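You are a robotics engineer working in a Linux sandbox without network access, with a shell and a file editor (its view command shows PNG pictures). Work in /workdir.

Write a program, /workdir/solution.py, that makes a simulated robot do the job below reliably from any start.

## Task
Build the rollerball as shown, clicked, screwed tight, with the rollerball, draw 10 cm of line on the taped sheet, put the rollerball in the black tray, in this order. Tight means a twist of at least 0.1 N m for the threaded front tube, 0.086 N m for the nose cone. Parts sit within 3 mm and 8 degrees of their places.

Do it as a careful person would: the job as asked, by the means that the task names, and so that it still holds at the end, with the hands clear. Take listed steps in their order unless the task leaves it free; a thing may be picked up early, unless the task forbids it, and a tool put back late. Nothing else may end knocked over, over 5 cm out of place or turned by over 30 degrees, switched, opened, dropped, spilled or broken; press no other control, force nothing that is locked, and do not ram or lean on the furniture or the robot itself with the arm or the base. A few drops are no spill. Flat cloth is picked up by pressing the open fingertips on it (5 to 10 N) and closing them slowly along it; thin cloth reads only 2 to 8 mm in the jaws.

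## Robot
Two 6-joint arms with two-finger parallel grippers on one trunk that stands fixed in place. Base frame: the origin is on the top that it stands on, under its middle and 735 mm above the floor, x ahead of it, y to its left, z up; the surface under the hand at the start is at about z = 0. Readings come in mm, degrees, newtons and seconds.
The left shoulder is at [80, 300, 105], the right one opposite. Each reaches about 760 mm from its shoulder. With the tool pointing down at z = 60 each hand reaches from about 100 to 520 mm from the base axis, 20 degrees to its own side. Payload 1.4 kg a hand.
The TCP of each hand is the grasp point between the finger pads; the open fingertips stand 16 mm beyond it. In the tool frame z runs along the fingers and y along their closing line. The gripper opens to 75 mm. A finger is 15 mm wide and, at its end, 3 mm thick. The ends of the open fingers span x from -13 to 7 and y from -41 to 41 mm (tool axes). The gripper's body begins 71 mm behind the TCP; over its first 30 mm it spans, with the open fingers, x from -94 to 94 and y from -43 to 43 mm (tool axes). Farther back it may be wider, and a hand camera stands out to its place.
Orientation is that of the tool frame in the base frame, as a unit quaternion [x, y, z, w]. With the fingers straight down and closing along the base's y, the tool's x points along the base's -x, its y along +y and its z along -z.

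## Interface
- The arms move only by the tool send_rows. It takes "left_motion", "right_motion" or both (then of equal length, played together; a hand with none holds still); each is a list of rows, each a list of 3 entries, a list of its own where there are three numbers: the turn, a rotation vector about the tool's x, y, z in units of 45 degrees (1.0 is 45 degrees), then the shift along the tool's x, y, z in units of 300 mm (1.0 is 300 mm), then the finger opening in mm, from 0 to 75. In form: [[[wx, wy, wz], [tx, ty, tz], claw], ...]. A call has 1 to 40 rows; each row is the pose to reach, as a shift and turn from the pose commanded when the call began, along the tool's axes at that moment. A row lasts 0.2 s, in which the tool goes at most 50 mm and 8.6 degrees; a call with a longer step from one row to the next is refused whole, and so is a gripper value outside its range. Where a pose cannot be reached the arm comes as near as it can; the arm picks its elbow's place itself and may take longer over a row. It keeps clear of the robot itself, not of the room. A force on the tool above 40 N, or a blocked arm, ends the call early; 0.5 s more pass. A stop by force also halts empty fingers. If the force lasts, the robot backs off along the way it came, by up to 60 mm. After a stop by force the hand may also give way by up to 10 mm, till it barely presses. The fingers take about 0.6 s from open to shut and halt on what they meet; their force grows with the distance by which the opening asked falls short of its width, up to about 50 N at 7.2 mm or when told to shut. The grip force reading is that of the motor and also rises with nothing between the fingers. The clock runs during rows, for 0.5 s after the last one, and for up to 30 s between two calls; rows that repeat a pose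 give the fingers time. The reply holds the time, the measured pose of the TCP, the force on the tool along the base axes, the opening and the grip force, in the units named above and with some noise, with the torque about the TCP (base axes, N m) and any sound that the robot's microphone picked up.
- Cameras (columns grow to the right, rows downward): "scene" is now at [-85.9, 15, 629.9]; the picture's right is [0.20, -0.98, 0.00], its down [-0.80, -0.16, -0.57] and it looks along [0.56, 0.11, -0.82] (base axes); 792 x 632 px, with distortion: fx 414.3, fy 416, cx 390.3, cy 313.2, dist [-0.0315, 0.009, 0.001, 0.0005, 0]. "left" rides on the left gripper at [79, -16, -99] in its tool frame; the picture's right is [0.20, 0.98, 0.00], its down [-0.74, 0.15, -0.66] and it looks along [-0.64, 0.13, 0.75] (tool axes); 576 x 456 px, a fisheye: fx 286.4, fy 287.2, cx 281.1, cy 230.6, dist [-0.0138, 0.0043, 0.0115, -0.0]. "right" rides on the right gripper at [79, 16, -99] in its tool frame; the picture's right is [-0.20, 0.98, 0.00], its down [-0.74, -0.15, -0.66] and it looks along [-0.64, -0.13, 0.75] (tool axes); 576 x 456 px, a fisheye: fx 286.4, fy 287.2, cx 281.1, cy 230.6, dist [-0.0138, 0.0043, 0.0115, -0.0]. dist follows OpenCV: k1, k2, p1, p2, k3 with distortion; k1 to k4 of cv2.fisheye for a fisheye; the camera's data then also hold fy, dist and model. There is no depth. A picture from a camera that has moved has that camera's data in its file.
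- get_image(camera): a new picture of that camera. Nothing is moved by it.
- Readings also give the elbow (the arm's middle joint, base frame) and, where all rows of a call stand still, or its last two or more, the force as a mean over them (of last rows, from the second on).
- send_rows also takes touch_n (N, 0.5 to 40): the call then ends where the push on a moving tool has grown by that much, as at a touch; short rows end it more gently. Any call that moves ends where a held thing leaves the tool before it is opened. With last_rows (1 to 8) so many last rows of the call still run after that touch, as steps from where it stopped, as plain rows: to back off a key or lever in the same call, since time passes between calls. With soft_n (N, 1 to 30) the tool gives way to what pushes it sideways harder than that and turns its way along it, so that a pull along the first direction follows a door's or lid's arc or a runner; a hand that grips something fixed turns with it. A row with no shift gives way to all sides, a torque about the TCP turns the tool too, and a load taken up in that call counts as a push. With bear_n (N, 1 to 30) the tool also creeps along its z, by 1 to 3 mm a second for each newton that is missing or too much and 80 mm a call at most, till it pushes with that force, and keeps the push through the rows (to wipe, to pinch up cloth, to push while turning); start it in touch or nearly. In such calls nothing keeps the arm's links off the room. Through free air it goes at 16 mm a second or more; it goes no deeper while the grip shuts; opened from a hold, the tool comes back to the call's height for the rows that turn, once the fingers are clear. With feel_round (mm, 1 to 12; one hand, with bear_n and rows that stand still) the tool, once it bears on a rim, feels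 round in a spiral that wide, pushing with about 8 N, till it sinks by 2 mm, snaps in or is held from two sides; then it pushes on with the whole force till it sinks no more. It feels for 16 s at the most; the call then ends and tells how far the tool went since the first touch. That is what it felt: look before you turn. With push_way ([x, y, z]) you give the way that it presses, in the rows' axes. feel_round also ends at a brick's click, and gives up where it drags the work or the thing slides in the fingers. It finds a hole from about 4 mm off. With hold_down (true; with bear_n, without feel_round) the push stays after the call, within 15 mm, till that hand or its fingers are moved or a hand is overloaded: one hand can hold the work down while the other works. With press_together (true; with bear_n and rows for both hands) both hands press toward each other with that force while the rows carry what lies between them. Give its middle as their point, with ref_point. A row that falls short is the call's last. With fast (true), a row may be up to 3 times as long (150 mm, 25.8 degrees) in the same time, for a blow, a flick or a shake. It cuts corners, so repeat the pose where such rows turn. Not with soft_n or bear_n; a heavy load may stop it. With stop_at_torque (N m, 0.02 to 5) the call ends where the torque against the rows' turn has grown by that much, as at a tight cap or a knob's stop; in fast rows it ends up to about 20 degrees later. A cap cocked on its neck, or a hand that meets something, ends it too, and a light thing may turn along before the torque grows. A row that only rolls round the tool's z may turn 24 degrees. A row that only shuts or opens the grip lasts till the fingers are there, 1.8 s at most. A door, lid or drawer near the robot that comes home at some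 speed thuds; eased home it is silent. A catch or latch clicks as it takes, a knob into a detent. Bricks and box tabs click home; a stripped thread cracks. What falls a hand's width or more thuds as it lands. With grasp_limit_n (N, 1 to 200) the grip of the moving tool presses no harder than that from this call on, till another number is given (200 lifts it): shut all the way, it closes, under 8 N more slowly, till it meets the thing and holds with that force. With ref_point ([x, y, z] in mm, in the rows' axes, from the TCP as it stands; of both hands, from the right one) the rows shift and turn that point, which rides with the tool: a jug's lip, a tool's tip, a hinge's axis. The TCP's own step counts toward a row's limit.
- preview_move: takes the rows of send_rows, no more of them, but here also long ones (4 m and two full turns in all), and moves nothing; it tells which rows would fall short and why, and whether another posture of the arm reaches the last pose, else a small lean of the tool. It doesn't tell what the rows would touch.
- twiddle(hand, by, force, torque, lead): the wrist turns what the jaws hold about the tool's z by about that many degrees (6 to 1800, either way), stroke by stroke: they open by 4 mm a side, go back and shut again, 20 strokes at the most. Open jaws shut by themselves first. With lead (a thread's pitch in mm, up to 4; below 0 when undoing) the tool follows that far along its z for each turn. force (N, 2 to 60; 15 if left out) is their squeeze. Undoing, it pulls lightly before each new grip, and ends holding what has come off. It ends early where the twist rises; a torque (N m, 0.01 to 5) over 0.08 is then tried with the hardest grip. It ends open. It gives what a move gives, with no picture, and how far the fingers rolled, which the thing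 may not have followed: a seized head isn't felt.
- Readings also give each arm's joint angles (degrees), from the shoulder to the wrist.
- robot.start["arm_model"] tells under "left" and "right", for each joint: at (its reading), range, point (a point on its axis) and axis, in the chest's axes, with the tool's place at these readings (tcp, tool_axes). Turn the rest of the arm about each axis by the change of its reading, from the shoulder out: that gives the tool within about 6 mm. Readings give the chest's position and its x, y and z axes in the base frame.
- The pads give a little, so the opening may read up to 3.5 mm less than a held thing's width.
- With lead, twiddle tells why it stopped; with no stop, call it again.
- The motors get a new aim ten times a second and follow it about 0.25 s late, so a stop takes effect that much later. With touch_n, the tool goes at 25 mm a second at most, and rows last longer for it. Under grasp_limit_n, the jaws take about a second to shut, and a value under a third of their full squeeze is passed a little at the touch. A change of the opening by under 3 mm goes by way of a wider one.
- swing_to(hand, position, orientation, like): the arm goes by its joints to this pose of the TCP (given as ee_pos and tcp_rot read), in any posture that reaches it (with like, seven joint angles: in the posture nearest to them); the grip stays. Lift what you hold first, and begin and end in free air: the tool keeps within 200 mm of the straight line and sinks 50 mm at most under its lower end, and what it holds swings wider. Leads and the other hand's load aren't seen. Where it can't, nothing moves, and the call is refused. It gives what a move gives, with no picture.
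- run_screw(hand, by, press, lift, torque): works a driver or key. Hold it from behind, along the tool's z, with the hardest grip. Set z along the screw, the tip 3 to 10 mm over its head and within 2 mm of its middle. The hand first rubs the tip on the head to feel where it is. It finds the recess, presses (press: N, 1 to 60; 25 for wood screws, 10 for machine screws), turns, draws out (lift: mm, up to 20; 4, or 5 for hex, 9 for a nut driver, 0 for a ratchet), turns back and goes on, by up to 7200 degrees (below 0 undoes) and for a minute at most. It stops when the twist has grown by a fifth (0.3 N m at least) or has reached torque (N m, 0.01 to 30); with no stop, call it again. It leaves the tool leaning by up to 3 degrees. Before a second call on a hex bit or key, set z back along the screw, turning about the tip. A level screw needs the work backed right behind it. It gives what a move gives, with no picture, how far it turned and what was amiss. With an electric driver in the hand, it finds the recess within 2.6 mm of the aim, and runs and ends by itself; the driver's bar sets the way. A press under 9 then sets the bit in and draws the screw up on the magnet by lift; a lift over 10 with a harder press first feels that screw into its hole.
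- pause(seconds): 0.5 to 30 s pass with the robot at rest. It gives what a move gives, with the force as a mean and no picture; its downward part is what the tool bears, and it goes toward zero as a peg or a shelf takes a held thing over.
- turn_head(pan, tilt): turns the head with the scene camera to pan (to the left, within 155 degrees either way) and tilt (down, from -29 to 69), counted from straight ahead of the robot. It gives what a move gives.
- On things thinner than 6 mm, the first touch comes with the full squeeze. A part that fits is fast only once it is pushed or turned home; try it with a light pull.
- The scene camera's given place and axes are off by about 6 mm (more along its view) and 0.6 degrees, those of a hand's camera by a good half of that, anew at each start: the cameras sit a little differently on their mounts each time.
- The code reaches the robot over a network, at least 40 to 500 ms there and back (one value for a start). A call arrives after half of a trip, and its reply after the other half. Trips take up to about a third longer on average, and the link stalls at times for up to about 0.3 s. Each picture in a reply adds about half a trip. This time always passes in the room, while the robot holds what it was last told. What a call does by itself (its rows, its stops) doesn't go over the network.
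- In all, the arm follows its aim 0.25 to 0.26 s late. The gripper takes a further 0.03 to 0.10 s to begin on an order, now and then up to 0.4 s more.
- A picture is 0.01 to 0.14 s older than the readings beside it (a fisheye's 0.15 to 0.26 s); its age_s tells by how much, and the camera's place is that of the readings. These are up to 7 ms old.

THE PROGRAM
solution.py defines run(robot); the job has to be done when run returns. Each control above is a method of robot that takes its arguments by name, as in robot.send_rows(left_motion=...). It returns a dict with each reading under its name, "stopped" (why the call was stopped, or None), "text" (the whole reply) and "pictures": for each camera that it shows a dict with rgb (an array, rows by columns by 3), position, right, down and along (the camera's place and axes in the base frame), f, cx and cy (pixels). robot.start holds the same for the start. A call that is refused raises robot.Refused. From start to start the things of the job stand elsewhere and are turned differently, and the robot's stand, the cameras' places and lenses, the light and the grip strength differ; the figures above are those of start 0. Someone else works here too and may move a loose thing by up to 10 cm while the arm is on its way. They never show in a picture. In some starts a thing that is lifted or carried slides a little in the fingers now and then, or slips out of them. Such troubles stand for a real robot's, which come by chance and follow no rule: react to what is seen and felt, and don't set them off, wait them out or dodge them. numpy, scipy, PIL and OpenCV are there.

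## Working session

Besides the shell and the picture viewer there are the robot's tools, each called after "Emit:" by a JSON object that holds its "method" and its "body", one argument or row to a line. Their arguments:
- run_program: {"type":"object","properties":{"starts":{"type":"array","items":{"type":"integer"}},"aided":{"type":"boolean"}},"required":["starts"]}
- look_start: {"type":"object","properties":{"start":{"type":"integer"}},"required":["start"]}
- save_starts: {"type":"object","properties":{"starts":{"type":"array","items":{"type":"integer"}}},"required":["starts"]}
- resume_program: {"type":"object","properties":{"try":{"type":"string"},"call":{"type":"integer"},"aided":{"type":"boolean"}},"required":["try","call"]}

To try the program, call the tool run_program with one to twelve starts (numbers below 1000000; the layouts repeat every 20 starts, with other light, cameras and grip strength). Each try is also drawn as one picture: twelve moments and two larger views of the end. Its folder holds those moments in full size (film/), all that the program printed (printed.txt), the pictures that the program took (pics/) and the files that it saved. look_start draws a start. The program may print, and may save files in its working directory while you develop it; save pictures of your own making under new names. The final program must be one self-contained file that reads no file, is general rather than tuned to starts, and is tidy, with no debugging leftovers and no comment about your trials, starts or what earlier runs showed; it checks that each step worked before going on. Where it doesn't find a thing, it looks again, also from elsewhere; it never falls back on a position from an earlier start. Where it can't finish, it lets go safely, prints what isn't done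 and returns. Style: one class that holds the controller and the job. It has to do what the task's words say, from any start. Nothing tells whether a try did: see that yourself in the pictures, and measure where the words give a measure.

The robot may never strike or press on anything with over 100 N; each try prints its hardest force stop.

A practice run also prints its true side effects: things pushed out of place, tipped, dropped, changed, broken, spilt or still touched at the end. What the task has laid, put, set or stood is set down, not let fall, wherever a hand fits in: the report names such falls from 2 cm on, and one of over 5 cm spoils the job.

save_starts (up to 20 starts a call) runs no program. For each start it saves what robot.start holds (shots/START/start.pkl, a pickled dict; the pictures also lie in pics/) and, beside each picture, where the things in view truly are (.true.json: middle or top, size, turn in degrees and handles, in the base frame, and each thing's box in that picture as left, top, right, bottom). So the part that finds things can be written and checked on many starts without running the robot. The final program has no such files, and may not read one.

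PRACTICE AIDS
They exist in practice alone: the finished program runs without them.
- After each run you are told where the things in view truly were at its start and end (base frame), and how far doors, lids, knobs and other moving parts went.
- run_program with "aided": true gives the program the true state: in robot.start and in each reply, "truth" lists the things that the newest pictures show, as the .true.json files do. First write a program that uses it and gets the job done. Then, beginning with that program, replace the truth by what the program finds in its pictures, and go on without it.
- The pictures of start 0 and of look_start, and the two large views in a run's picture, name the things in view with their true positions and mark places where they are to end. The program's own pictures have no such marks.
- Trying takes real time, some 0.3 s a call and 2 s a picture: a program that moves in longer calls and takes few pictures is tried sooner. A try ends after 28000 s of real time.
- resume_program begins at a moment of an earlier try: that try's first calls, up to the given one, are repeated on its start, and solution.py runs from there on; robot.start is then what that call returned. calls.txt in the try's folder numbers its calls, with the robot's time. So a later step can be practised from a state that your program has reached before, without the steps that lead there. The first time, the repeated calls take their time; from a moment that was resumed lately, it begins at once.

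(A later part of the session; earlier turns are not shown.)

```bash
cd /workdir; python3 -c "
import json,pickle,numpy as np
for s in range(20):
    d={}
    for c in ['scene','left','right']:
        for t in json.load(open(f'shots/{s}/pics/000_{c}.true.json'))['things']:
            d[t['name']]=t
    print(s,[(n[:5],d[n]['tilt'],d[n]['foot_top_z'],d[n]['yaw']) for n in ['ink refill','threaded front tube','black grip sleeve','red band','white ring','nose cone','brass balance weight'] if n in d])
    if s in (13,16,18): print(d['nose cone'],d['white ring'])
import cv2
out=[]
for s in (13,16,18,1):
    a=cv2.imread(f'shots/{s}/pics/000_left.png')[:228,200:]
    out.append(cv2.resize(a,None,fx=2.5,fy=2.5,interpolation=cv2.INTER_CUBIC))
cv2.imwrite('v/a.png',np.vstack([np.hstack(out[:2]),np.hstack(out[2:])]))
"
```

```text
0 [('ink r', 0, [5.0, 130.0], -120.0), ('threa', 0, [26.0, 77.0], -120.0), ('black', 0, [26.0, 52.0], -120.0), ('red b', 0, [26.0, 32.0], -120.0), ('white', 0, [26.0, 31.0], -120.0), ('nose ', 0, [26.0, 51.0], -120.0), ('brass', 0, [26.0, 46.0], -120.0)]
1 [('ink r', 0, [5.0, 130.0], -89.0), ('threa', 0, [26.0, 77.0], -89.0), ('black', 0, [26.0, 52.0], -89.0), ('red b', 0, [26.0, 32.0], -89.0), ('white', 0, [26.0, 31.0], -89.0), ('nose ', 0, [26.0, 51.0], -89.0), ('brass', 0, [26.0, 46.0], -89.0)]
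2 [('ink r', 0, [5.0, 130.0], -97.0), ('threa', 0, [26.0, 77.0], -97.0), ('black', 0, [26.0, 52.0], -97.0), ('red b', 0, [26.0, 32.0], -97.0), ('white', 0, [26.0, 31.0], -97.0), ('nose ', 0, [26.0, 51.0], -97.0), ('brass', 0, [26.0, 46.0], -97.0)]
3 [('ink r', 0, [5.0, 130.0], -119.0), ('threa', 0, [26.0, 77.0], -119.0), ('black', 0, [26.0, 52.0], -119.0), ('red b', 0, [26.0, 32.0], -119.0), ('white', 0, [26.0, 31.0], -119.0), ('nose ', 0, [26.0, 51.0], -119.0), ('brass', 0, [26.0, 46.0], -119.0)]
4 [('ink r', 0, [5.0, 130.0], -55.0), ('threa', 0, [26.0, 77.0], -55.0), ('black', 0, [26.0, 52.0], -55.0), ('red b', 0, [26.0, 32.0], -55.0), ('white', 0, [26.0, 31.0], -55.0), ('nose ', 0, [26.0, 51.0], -55.0), ('brass', 0, [26.0, 46.0], -55.0)]
5 [('ink r', 0, [5.0, 130.0], -82.0), ('threa', 0, [26.0, 77.0], -82.0), ('black', 0, [26.0, 52.0], -82.0), ('red b', 0, [26.0, 32.0], -82.0), ('white', 0, [26.0, 31.0], -82.0), ('nose ', 0, [26.0, 51.0], -82.0), ('brass', 0, [26.0, 46.0], -82.0)]
6 [('ink r', 0, [5.0, 130.0], -119.0), ('threa', 0, [26.0, 77.0], -119.0), ('black', 0, [26.0, 52.0], -119.0), ('red b', 0, [26.0, 32.0], -119.0), ('white', 0, [26.0, 31.0], -119.0), ('nose ', 0, [26.0, 51.0], -119.0), ('brass', 0, [26.0, 46.0], -119.0)]
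7 [('ink r', 0, [5.0, 130.0], -102.0), ('threa', 0, [26.0, 77.0], -102.0), ('black', 0, [26.0, 52.0], -102.0), ('red b', 0, [26.0, 32.0], -102.0), ('white', 0, [26.0, 31.0], -102.0), ('nose ', 0, [26.0, 51.0], -102.0), ('brass', 0, [26.0, 46.0], -102.0)]
8 [('ink r', 0, [5.0, 130.0], -97.0), ('threa', 0, [26.0, 77.0], -97.0), ('black', 0, [26.0, 52.0], -97.0), ('red b', 0, [26.0, 32.0], -97.0), ('white', 0, [26.0, 31.0], -97.0), ('nose ', 0, [26.0, 51.0], -97.0), ('brass', 0, [26.0, 46.0], -97.0)]
9 [('ink r', 0, [5.0, 130.0], -53.0), ('threa', 0, [26.0, 77.0], -53.0), ('black', 0, [26.0, 52.0], -53.0), ('white', 0, [26.0, 31.0], -53.0), ('nose ', 0, [26.0, 51.0], -53.0), ('brass', 0, [26.0, 46.0], -53.0)]
10 [('ink r', 0, [5.0, 130.0], -126.0), ('threa', 0, [26.0, 77.0], -126.0), ('black', 0, [26.0, 52.0], -126.0), ('red b', 0, [26.0, 32.0], -126.0), ('white', 0, [26.0, 31.0], -126.0), ('nose ', 0, [26.0, 51.0], -126.0), ('brass', 0, [26.0, 46.0], -126.0)]
11 [('ink r', 0, [5.0, 130.0], -50.0), ('threa', 0, [26.0, 77.0], -50.0), ('black', 0, [26.0, 52.0], -50.0), ('white', 0, [26.0, 31.0], -50.0), ('nose ', 0, [26.0, 51.0], -50.0), ('brass', 0, [26.0, 46.0], -50.0)]
12 [('ink r', 0, [5.0, 130.0], -72.0), ('threa', 0, [26.0, 77.0], -72.0), ('black', 0, [26.0, 52.0], -72.0), ('red b', 0, [26.0, 32.0], -72.0), ('white', 0, [26.0, 31.0], -72.0), ('nose ', 0, [26.0, 51.0], -72.0), ('brass', 0, [26.0, 46.0], -72.0)]
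13 [('ink r', 0, [5.0, 130.0], -78.0), ('threa', 0, [26.0, 77.0], -78.0), ('black', 0, [26.0, 52.0], -78.0), ('red b', 0, [26.0, 32.0], -78.0), ('white', 0, [26.0, 31.0], -78.0), ('nose ', 106, [-6.0, 20.0], -47.0), ('brass', 0, [26.0, 46.0], -78.0)]
{'name': 'nose cone', 'centre': [270.0, 227.0, 7.0], 'size': [18.0, 18.0, 25.0], 'yaw': -47.0, 'tilt': 106, 'foot_top_z': [-6.0, 20.0]} {'name': 'white ring', 'centre': [324.0, 340.0, 29.0], 'size': [18.0, 18.0, 5.0], 'yaw': -78.0, 'tilt': 0, 'foot_top_z': [26.0, 31.0]}
14 [('ink r', 0, [5.0, 130.0], -77.0), ('threa', 0, [26.0, 77.0], -77.0), ('black', 0, [26.0, 52.0], -77.0), ('red b', 0, [26.0, 32.0], -77.0), ('white', 0, [26.0, 31.0], -77.0), ('nose ', 0, [26.0, 51.0], -77.0), ('brass', 0, [26.0, 46.0], -77.0)]
15 [('ink r', 0, [5.0, 130.0], -116.0), ('threa', 0, [26.0, 77.0], -116.0), ('black', 0, [26.0, 52.0], -116.0), ('red b', 0, [26.0, 32.0], -116.0), ('white', 0, [26.0, 31.0], -116.0), ('nose ', 0, [26.0, 51.0], -116.0), ('brass', 0, [26.0, 46.0], -116.0)]
16 [('ink r', 0, [5.0, 130.0], -66.0), ('threa', 0, [26.0, 77.0], -66.0), ('black', 0, [26.0, 52.0], -66.0), ('red b', 0, [26.0, 32.0], -66.0), ('white', 0, [26.0, 31.0], -66.0), ('nose ', 0, [26.0, 51.0], 56.0), ('brass', 0, [26.0, 46.0], -66.0)]
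{'name': 'nose cone', 'centre': [312.0, 228.0, 39.0], 'size': [18.0, 18.0, 25.0], 'yaw': 56.0, 'tilt': 0, 'foot_top_z': [26.0, 51.0]} {'name': 'white ring', 'centre': [282.0, 274.0, 29.0], 'size': [18.0, 18.0, 5.0], 'yaw': -66.0, 'tilt': 0, 'foot_top_z': [26.0, 31.0]}
17 [('ink r', 0, [5.0, 130.0], -88.0), ('threa', 0, [26.0, 77.0], -88.0), ('black', 0, [26.0, 52.0], -88.0), ('red b', 0, [26.0, 32.0], -88.0), ('white', 0, [26.0, 31.0], -88.0), ('nose ', 0, [26.0, 51.0], -88.0), ('brass', 0, [26.0, 46.0], -88.0)]
18 [('ink r', 0, [5.0, 130.0], -56.0), ('threa', 0, [26.0, 77.0], -56.0), ('black', 0, [26.0, 52.0], -56.0), ('red b', 0, [26.0, 32.0], -56.0), ('white', 0, [26.0, 31.0], -88.0), ('nose ', 0, [26.0, 51.0], -56.0), ('brass', 0, [26.0, 46.0], -56.0)]
{'name': 'nose cone', 'centre': [308.0, 366.0, 39.0], 'size': [18.0, 18.0, 25.0], 'yaw': -56.0, 'tilt': 0, 'foot_top_z': [26.0, 51.0]} {'name': 'white ring', 'centre': [298.0, 400.0, 29.0], 'size': [18.0, 18.0, 5.0], 'yaw': -88.0, 'tilt': 0, 'foot_top_z': [26.0, 31.0]}
19 [('ink r', 0, [5.0, 130.0], -124.0), ('threa', 0, [26.0, 77.0], -124.0), ('black', 0, [26.0, 52.0], -124.0), ('red b', 0, [26.0, 32.0], -124.0), ('white', 0, [26.0, 31.0], -124.0), ('nose ', 0, [26.0, 51.0], -124.0), ('brass', 0, [26.0, 46.0], -124.0)]
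```

View /workdir/v/a.png

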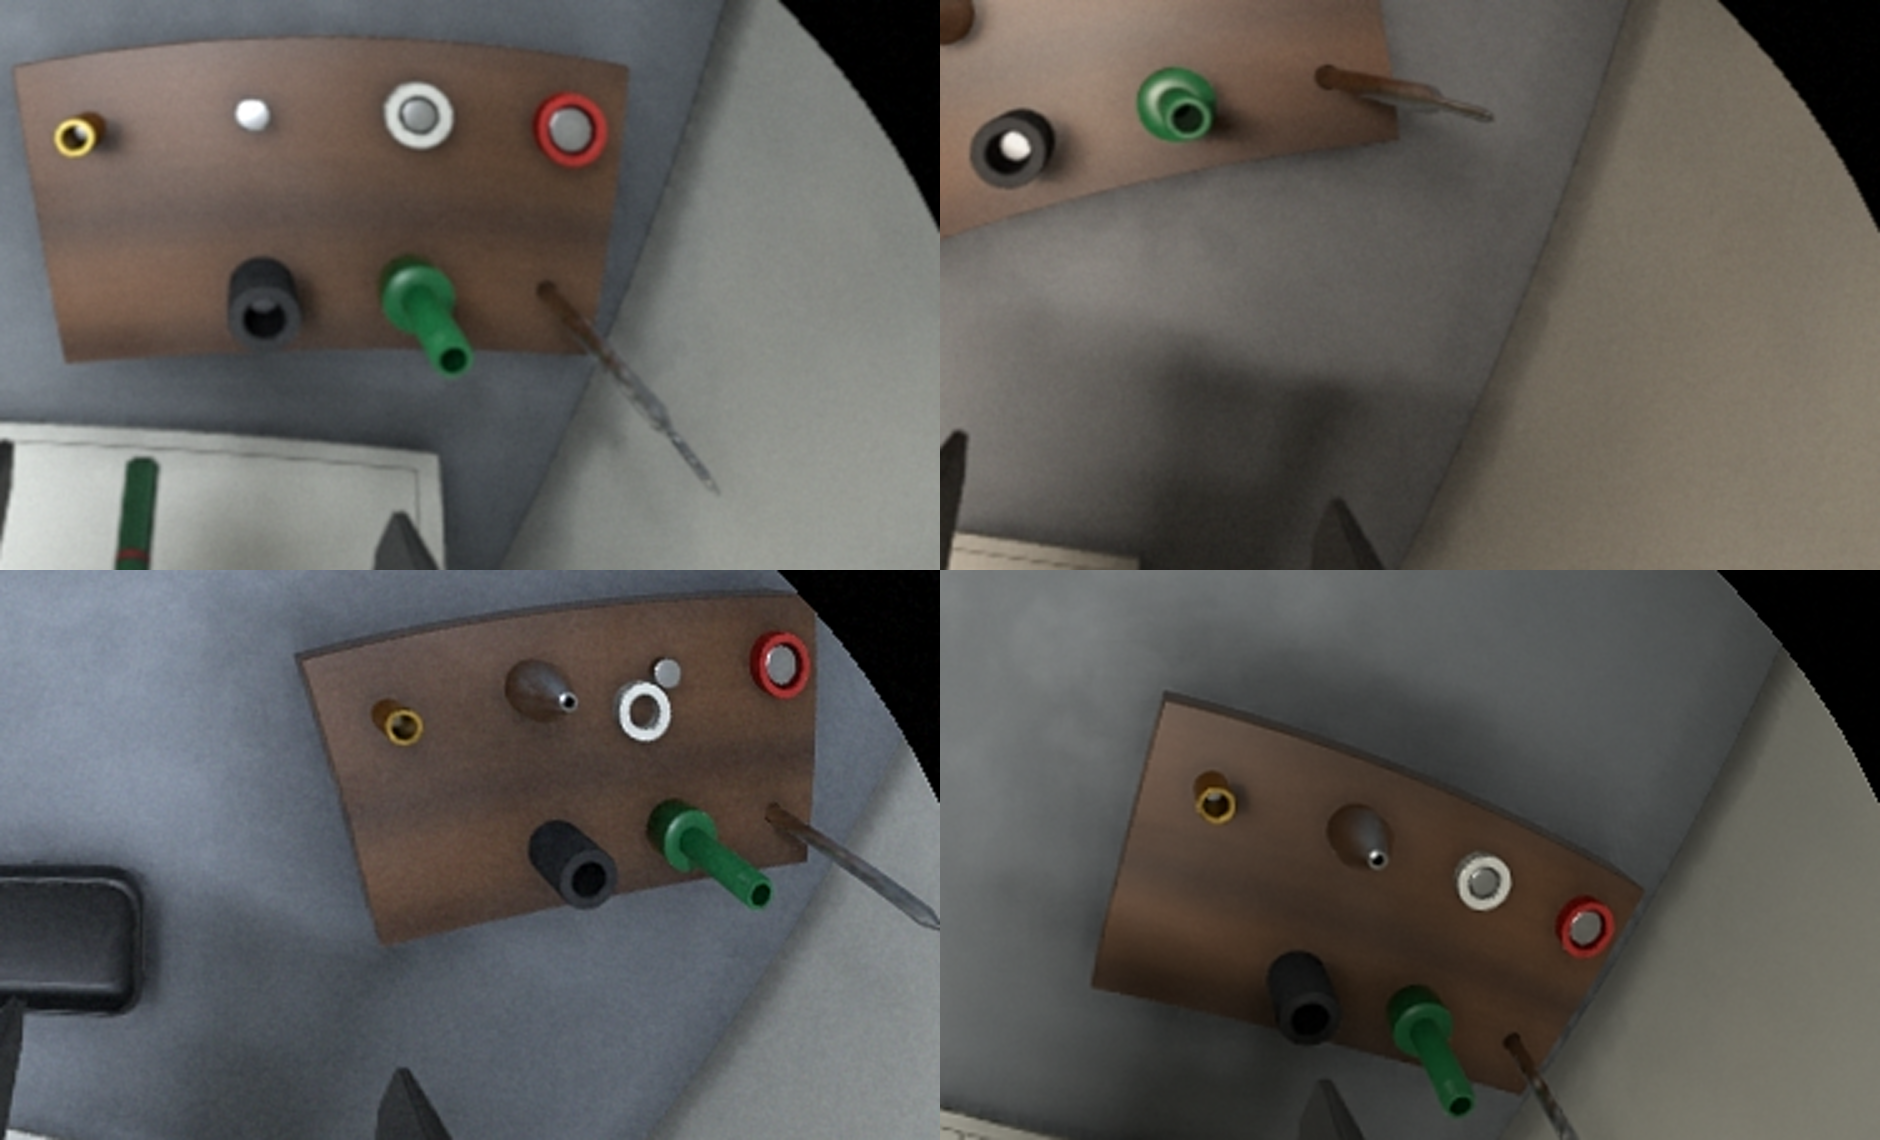

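```bash
mkdir -p /workdir/dev; cd /workdir; cat > dev/base.py <<'EOF'
import numpy as np, cv2, pickle, time, os
from scipy.spatial.transform import Rotation as Rot

DOWN = np.diag([-1.0, 1.0, -1.0])
def rx(d): return Rot.from_euler('x', d, degrees=True).as_matrix()
def ry(d): return Rot.from_euler('y', d, degrees=True).as_matrix()
def rz(d): return Rot.from_euler('z', d, degrees=True).as_matrix()

class Bot:
    def __init__(s, robot):
        s.r = robot; s.last = robot.start; s.log = []
        s.gap = {h: s.last[h+'_finger_gap'] for h in ('left','right')}
        s.keep('start', robot.start)
    def keep(s, what, rep, **kw):
        s.last = rep if 'left_ee_pos' in rep else s.last
        s.log.append(dict(what=what, rep=rep, **kw))
        return rep
    def save(s):
        pickle.dump(s.log, open('log.pkl','wb'))
    def pose(s, h='left'):
        return np.array(s.last[h+'_ee_pos'], float), Rot.from_quat(s.last[h+'_tcp_rot']).as_matrix()
    def rel(s, dp, dR=None, h='left', gap=None, step=30, astep=6, hold=0, **kw):
        p, R = s.pose(h)
        if gap is not None: s.gap[h] = gap
        t = R.T @ np.asarray(dp, float)
        w = np.zeros(3) if dR is None else R.T @ Rot.from_matrix(dR).as_rotvec(degrees=True)
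        n = int(max(1, np.ceil(np.linalg.norm(t)/step), np.ceil(np.linalg.norm(w)/astep)))
        rows = [[(w*k/n/45).tolist(), (t*k/n/300).tolist(), float(s.gap[h])] for k in range(1, n+1)]
        rows += [rows[-1]]*hold
        rep = s.r.send_rows(**{h+'_motion': rows}, **kw)
        return s.keep('rows', rep, dp=dp, kw=kw)
    def goto(s, p1, R1, h='left', n=1, **kw):
        for i in range(n):
            p, R = s.pose(h)
            rep = s.rel(np.asarray(p1)-p, R1 @ R.T, h, **kw)
        return rep
    def img(s, cam='left'):
        rep = s.r.get_image(camera=cam)
        s.keep('img', rep, cam=cam, state={k:v for k,v in s.last.items() if k not in ('pictures',)})
        return rep['pictures'][cam]
    def show(s, tag='', h='left'):
        l = s.last; p, R = s.pose(h)
        print(tag, 't', l['time'], p, np.round(Rot.from_matrix(R@DOWN.T).as_rotvec(degrees=True),1), 'F', l[h+'_contact_force'], 'M', l[h+'_moment'], 'gap', l[h+'_finger_gap'], l[h+'_gripper_force'], 'q', l[h+'_joint angles'], l['stopped'], l.get('sound',''))
EOF
cat > dev/e1.py <<'EOF'
def run(robot):
    b = Bot(robot)
    print(os.getcwd(), [x for x in dir(robot) if not x.startswith('_')])
    b.goto([399,298,200], DOWN); b.show()
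    print(b.last['text']); print(b.last.keys(), b.last['pictures'].keys())
    for y in (370, 280, 190, 100):
        b.goto([470,y,190], ry(-50)@DOWN); b.show()
        r=b.img()
        print(b.log[-1]['rep']['text'], b.log[-1]['rep'].keys())
    for y in (100,190,280,370):
        b.goto([500,y,260], ry(-55)@DOWN); b.show()
        b.img()
    b.goto([380,200,200], DOWN); b.show()
    b.goto([290,160,135], DOWN); b.show(); b.img()
    b.goto([260,160,135], ry(-30)@DOWN); b.show(); b.img()
    b.goto([220,160,120], ry(-45)@DOWN); b.show(); b.img()
    b.goto([220,160,200], DOWN); b.show()
    b.goto([300,340,180], DOWN); b.show(); b.img()
    b.goto([200,340,100], ry(-30)@DOWN); b.show(); b.img()
    b.img('scene')
    b.save()
EOF
cat dev/base.py dev/e1.py > solution.py
```

```text
(no output)
```

Emit:
{"method": "run_program", "body": {
  "starts": [0],
  "aided": true
}}

```text
start 0: the program ran to its end; ended at 33 s after 30 calls; force stops 0; side effects: none; picture: runs/002_start0/film.png
truly, at the start (base frame, mm): brass balance weight middle [238.0, 306.0, 36.0], turned -120.0 degrees; red band middle [304.0, 419.0, 29.0], turned -120.0 degrees; black grip sleeve middle [305.0, 317.0, 39.0], turned -120.0 degrees; white ring middle [282.0, 381.0, 29.0], turned -120.0 degrees; ink refill middle [349.0, 393.0, 68.0], turned -120.0 degrees; threaded front tube middle [327.0, 355.0, 52.0], turned -120.0 degrees; nose cone middle [260.0, 344.0, 39.0], turned -120.0 degrees; rollerball middle [270.0, 160.0, 54.0], turned -90.0 degrees; taped sheet middle [290.0, 25.0, 0.0], its own corners [[202.0, 87.0, 0.0], [202.0, -37.0, 0.0], [378.0, -37.0, 0.0], [378.0, 87.0, 0.0]], 100% lying open; tray top [421.0, 91.0, 4.0], turned -92.0 degrees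; square water flask middle [420.0, -330.0, 31.0], turned -90.0 degrees; flask cap middle [420.0, -260.0, 8.0], turned -90.0 degrees; pen parts board middle [293.0, 349.0, 18.0], turned -120.0 degrees; mixing dish middle [420.0, -410.0, 9.0], turned -90.0 degrees; paint caddy middle [275.0, -340.0, 14.0], turned -90.0 degrees; leaflet middle [585.0, 228.0, 133.0], turned -91.0 degrees
truly, at the end (base frame, mm): brass balance weight middle [238.0, 306.0, 36.0], turned -120.0 degrees; red band middle [304.0, 419.0, 29.0], turned -120.0 degrees; black grip sleeve middle [305.0, 317.0, 39.0], turned -120.0 degrees; white ring middle [282.0, 381.0, 29.0], turned -120.0 degrees; ink refill middle [349.0, 393.0, 68.0], turned -120.0 degrees; threaded front tube middle [327.0, 355.0, 52.0], turned -120.0 degrees; nose cone middle [260.0, 344.0, 39.0], turned -120.0 degrees; rollerball middle [270.0, 160.0, 54.0], turned -90.0 degrees; taped sheet middle [290.0, 25.0, 0.0], its own corners [[202.0, 87.0, 0.0], [202.0, -37.0, 0.0], [378.0, -37.0, 0.0], [378.0, 87.0, 0.0]], 100% lying open; tray top [421.0, 91.0, 4.0], turned -92.0 degrees; square water flask middle [420.0, -330.0, 31.0], turned -90.0 degrees; pen parts board middle [293.0, 349.0, 18.0], turned -120.0 degrees; flask cap middle [420.0, -260.0, 8.0], turned -90.0 degrees; mixing dish middle [420.0, -410.0, 9.0], turned -90.0 degrees; paint caddy middle [275.0, -340.0, 14.0], turned -90.0 degrees; medium blue brush middle [323.0, -152.0, 18.0], turned -90.0 degrees
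  0.1] F [0.4, 0.0, 0.4] M [0.0, -0.01, 0.01] gap 75.0 0.1 q [-12.5, -1.9, 0.0, 103.1, 30.2, 80.9, -8.3] None 
taken dict_keys(['stopped', 'text', 'taken', 'truth', 'pictures'])
 t 5.4 [469.5 279.9 190.4] [ -0.1 -50.3  -0.5] F [0.7, 0.7, 1.8] M [0.04, 0.08, -0.04] gap 75.0 0.1 q [3.6, -4.1, 0.0, 105.7, 28.1, 92.4, 1.9] None 
taken dict_keys(['stopped', 'text', 'taken', 'truth', 'pictures'])
 t 7.1 [471.  189.4 190.8] [ -0.2 -50.2  -0.1] F [-2.6, 1.8, -1.5] M [0.0, 0.01, -0.06] gap 75.0 0.0 q [19.5, 0.7, 0.0, 100.5, 30.4, 104.7, 12.8] None 
taken dict_keys(['stopped', 'text', 'taken', 'truth', 'pictures'])
 t 9.0 [470.1 100.2 189.6] [ -0.1 -50.2   0. ] F [-1.0, 2.4, -2.1] M [0.02, -0.06, -0.07] gap 75.0 0.0 q [32.7, 9.8, 0.0, 90.0, 34.9, 114.3, 22.4] None 
taken dict_keys(['stopped', 'text', 'taken', 'truth', 'pictures'])
 t 10.8 [500.6 100.4 261. ] [ -0.1 -54.9   0.4] F [-4.3, 1.9, -3.1] M [-0.06, -0.04, 0.0] gap 75.0 0.1 q [31.1, 15.2, 0.0, 70.2, 44.1, 115.0, 19.5] None 
 t 12.6 [500.4 189.7 259.2] [  0.2 -54.6   0.4] F [4.0, -1.6, 1.8] M [0.0, 0.05, 0.03] gap 75.0 0.1 q [18.6, 5.7, 0.0, 82.5, 38.7, 105.3, 11.2] None 
 t 14.5 [499.6 280.2 260. ] [  0.1 -55.    0. ] F [1.4, -0.4, 1.7] M [0.01, -0.02, 0.06] gap 75.0 0.1 q [3.5, 1.1, 0.0, 87.8, 36.2, 93.0, 2.0] None 
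 t 16.3 [499.6 370.3 261.2] [  0.2 -55.3   0.1] F [-2.9, -2.2, -2.6] M [0.0, -0.01, 0.08] gap 75.0 0.0 q [-12.0, 2.6, 0.0, 86.0, 36.8, 80.2, -6.9] None 
 t 19.0 [407.8 240.1 212.9] [ -0.1 -13.2  -0.5] F [-1.9, 0.6, -1.4] M [-0.04, -0.03, 0.01] gap 75.0 0.1 q [9.6, 20.2, 0.0, 59.2, 87.5, 92.1, 8.9] None 
 t 21.0 [287.9 160.1 135.6] [0.3 0.1 0. ] F [0.1, 0.9, -0.1] M [-0.04, 0.01, -0.01] gap 75.0 0.0 q [27.3, 7.6, 0.0, 94.1, 78.6, 90.2, 27.3] None 
 t 23.4 [260.4 160.5 134.3] [ -0.1 -29.4  -0.2] F [1.1, -1.4, 1.5] M [0.01, 0.03, -0.05] gap 75.0 0.0 q [41.5, -20.1, 0.0, 120.2, 56.9, 108.8, 37.4] None 
 t 25.1 [219.4 159.9 119.8] [ -0.1 -45.2   0.1] F [1.1, 0.9, 0.7] M [0.0, 0.05, -0.08] gap 75.0 0.0 q [62.7, -33.6, 0.0, 135.0, 53.6, 129.0, 53.8] None 
 t 27.8 [220.2 159.6 191.6] [-0.2 -5.   0.2] F [-2.0, 0.8, -0.9] M [-0.01, -0.01, 0.05] gap 75.0 0.0 q [36.3, -7.1, 0.0, 95.3, 87.7, 92.8, 36.5] None 
 t 30.0 [300.4 340.7 177.9] [ 0.1 -0.2  0.2] F [-4.1, -0.4, -1.6] M [-0.02, 0.02, 0.04] gap 75.0 0.0 q [-8.1, 4.1, 0.0, 88.2, 87.4, 90.1, -7.9] None 
 t 32.1 [215.9 339.4 115.1] [  0.1 -24.7   0.1] F [0.2, 0.3, 1.6] M [0.01, 0.01, 0.02] gap 75.0 0.1 q [-17.3, -39.1, 0.0, 133.2, 62.1, 83.0, -15.7] None
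```

```bash
cd /workdir; ls runs/002_start0 runs/002_start0/pics; head -c 3500 runs/002_start0/printed.txt; cat runs/002_start0/calls.txt | head -20
```

```text
runs/002_start0:
calls.txt
film
film.png
log.pkl
pics
printed.txt
solution.py

runs/002_start0/pics:
000_left.json
000_left.png
000_right.json
000_right.png
000_scene.json
000_scene.png
003_left.json
003_left.png
006_left.json
006_left.png
008_left.json
008_left.png
010_left.json
010_left.png
013_left.json
013_left.png
015_left.json
015_left.png
017_left.json
017_left.png
020_left.json
020_left.png
023_left.json
023_left.png
026_left.json
026_left.png
028_left.json
028_left.png
032_left.json
032_left.png
034_left.json
034_left.png
035_scene.json
035_scene.png
/workdir/runs/002_start0 ['Refused', 'start']
 t 1.1 [400.  298.  154.6] [-0.2 -0.7  0.1] F [-3.3, -0.3, -1.4] M [0.0, -0.06, 0.03] gap 75.0 0.1 q [0.2, 25.6, 0.0, 66.1, 87.5, 89.8, 0.3] None 
time: 1.1
left_ee_pos: [400.0, 298.0, 154.6]
left_tcp_rot: [-0.001, 1.0, -0.002, 0.006]
left_contact_force: [-3.3, -0.3, -1.4]
left_moment: [0.0, -0.06, 0.03]
left_finger_gap: 75.0
left_gripper_force: 0.1
left_joint angles: [0.2, 25.6, 0.0, 66.1, 87.5, 89.8, 0.3]
left_elbow: [194.1, 300.0, 343.1]
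left hand out of reach, approached as far as the arm can: row 2 (row 2: joint 4 at its end (1 is at the shoulder); short by 19.0 mm and 0.0 degrees)
right_ee_pos: [399.3, -297.6, 130.6]
right_tcp_rot: [0.001, 1.0, 0.002, 0.003]
right_contact_force: [0.2, -0.3, 0.2]
right_moment: [-0.01, 0.01, 0.01]
right_finger_gap: 75.0
right_gripper_force: 0.0
right_joint angles: [0.2, 24.9, 0.0, 72.7, 82.0, 89.8, 0.3]
right_elbow: [191.1, -299.2, 344.2]
left joints allow a turn about the tool's z of: [120.0, -120.0]
chest position: [0.1, 0.2, 104.9]
chest axes: [[1.0, 0.0, 0.0], [0.0, 1.0, 0.0], [0.0, 0.0, 1.0]]
head pan, tilt: [11.4, 54.9]
dict_keys(['stopped', 'text', 'time', 'left_ee_pos', 'left_tcp_rot', 'left_contact_force', 'left_moment', 'left_finger_gap', 'left_gripper_force', 'left_joint angles', 'left_elbow', 'left hand out of reach, approached as far as the arm can', 'right_ee_pos', 'right_tcp_rot', 'right_contact_force', 'right_moment', 'right_finger_gap', 'right_gripper_force', 'right_joint angles', 'right_elbow', "left joints allow a turn about the tool's z of", 'chest position', 'chest axes', 'head pan, tilt', 'truth', 'pictures']) dict_keys([])
 t 3.6 [468.3 369.8 189.5] [  0.4 -49.3   0.1] F [0.4, 0.0, 0.4] M [0.0, -0.01, 0.01] gap 75.0 0.1 q [-12.5, -1.9, 0.0, 103.1, 30.2, 80.9, -8.3] None 
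taken dict_keys(['stopped', 'text', 'taken', 'truth', 'pictures'])
 t 5.4 [469.5 279.9 190.4] [ -0.1 -50.3  -0.5] F [0.7, 0.7, 1.8] M [0.04, 0.08, -0.04] gap 75.0 0.1 q [3.6, -4.1, 0.0, 105.7, 28.1, 92.4, 1.9] None 
taken dict_keys(['stopped', 'text', 'taken', 'truth', 'pictures'])
 t 7.1 [471.  189.4 190.8] [ -0.2 -50.2  -0.1] F [-2.6, 1.8, -1.5] M [0.0, 0.01, -0.06] gap 75.0 0.0 q [19.5, 0.7, 0.0, 100.5, 30.4, 104.7, 12.8] None 
taken dict_keys(['stopped', 'text', 'taken', 'truth', 'pictures'])
 t 9.0 [470.1 100.2 189.6] [ -0.1 -50.2   0. ] F [-1.0, 2.4, -2.1] M [0.02, -0.06, -0.07] gap 75.0 0.0 q [32.7, 9.8, 0.0, 90.0, 34.9, 114.3, 22.4] None 
taken dict_keys(['stopped', 'text', 'taken', 'truth', 'pictures'])
 t 10.8 [500.6 100.4 261. ] [ -0.1 -54.9   0.4] F [-4.3, 1.9, -3.1] M [-0.06, -0.04, 0.0] gap 75.0 0.1 q [31.1, 15.2, 0.0, 70.2, 44.1, 115.0, 19.5] None 
 t 12.6 [500.4 189.7 259.2] [  0.2 -54.6   0.4] F [4.0, -1.6, 1.8] M [0.0, 0.05, 0.03] gap 75.0 0.1 q [18.6, 5.7, 0.0, 82.5, 38.7, 105.3, 11.2] None 
 t 14.5 [499.6 280.2 260. ] [  0.1 -55.    0. ] F [1.4, -0.4, 1.7] M [0.01, -0.02, 0.06] gap 75.0 0.1 q [3.5, 1.1, 0.0, 87.8, 36.2, 93.0, 2.0] None 
 t 16.3 [499.6 370.3 261.2] [  0.2 -55.3   0.1] F [-2.9, -2.2, -2.6] M [0.0, -0.01, 0.08] gap 75.0 0.0 q [-12.0, 2.6, 0.0, 86.0, 36.8, 80.2, -6.9] None 
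 t 19.0 [407.8 240.1 212.9] [ -0.1 -13.2  -0.5] F [-1.9, 0.6, -1.4] M [-0.04, -0.03, 0.01] gap 75.0 0.1 q [9.6, 20.2, 0.0, 59.2, 87.5, 92.1, 8.9] None 
 t 21.0 [287.9 160.1 135.6] [0.3 0.1 0. ] F [0.1, 0.9, -0.1] M [-0.04, 0.01, -0.01] gap 75.0 0.0 q [27.3, 7.6, 0.0, 94.1, 78.6, 90.2, 27.3] None 
 t 23.4 [260.4 160.5 134.3] [ -0.1 -29.4  -0.2] F [1.1, -1.4, 1.5] 1 1.1 s send_rows
2 3.6 s send_rows
3 3.9 s get_image
4 5.4 s send_rows
5 5.6 s get_image
6 7.1 s send_rows
7 7.4 s get_image
8 9.0 s send_rows
9 9.3 s get_image
10 10.8 s send_rows
11 11.1 s get_image
12 12.6 s send_rows
13 12.8 s get_image
14 14.5 s send_rows
15 14.8 s get_image
16 16.3 s send_rows
17 16.6 s get_image
18 19.0 s send_rows
19 21.0 s send_rows
20 21.3 s get_image
```

```bash
cd /workdir; python3 -c "
import cv2,numpy as np
P='runs/002_start0/pics/%03d_left.png'
def g(n): return cv2.resize(cv2.imread(P%n)[::-1,::-1],None,fx=1.7,fy=1.7,interpolation=cv2.INTER_CUBIC)
cv2.imwrite('v/a.png',np.vstack([np.hstack([g(17),g(15)]),np.hstack([g(13),g(10)])]))
cv2.imwrite('v/b.png',np.vstack([np.hstack([g(3),g(6)]),np.hstack([g(8),g(20)])]))
"
```

```text
(no output)
```

View /workdir/v/a.png

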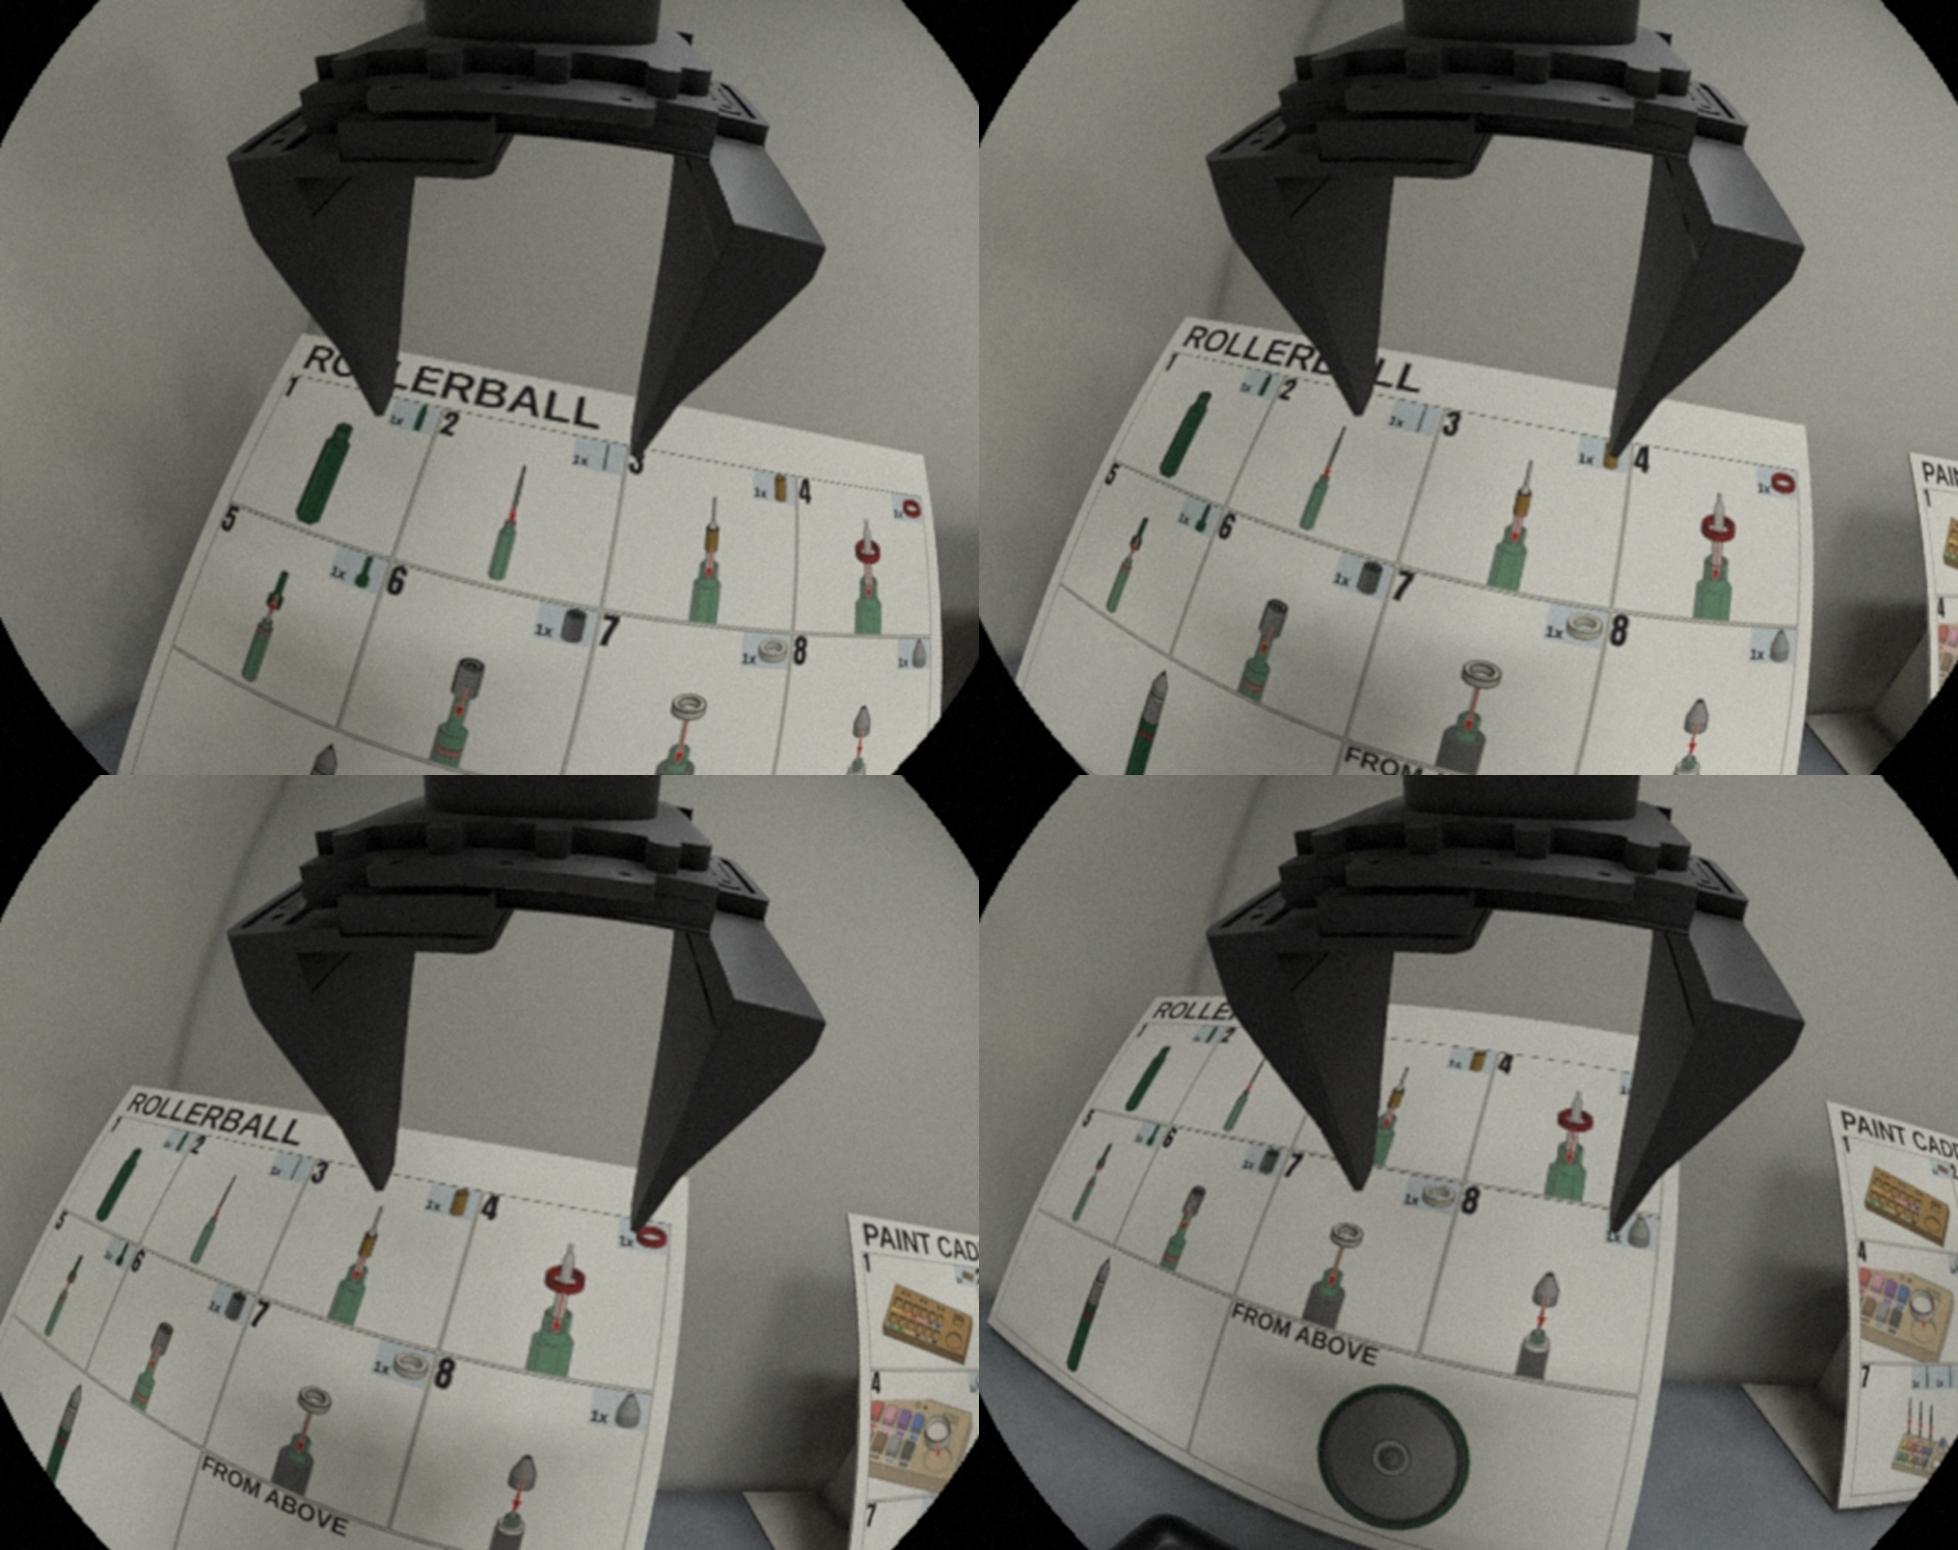

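```bash
cd /workdir; python3 -c "
import cv2,numpy as np
P='runs/002_start0/pics/%03d_left.png'
def g(n): return cv2.resize(cv2.imread(P%n)[::-1,::-1],None,fx=1.7,fy=1.7,interpolation=cv2.INTER_CUBIC)
cv2.imwrite('v/a.png',np.vstack([np.hstack([g(23),g(26)]),np.hstack([g(28),g(34)])]))
"
```

```text
(no output)
```

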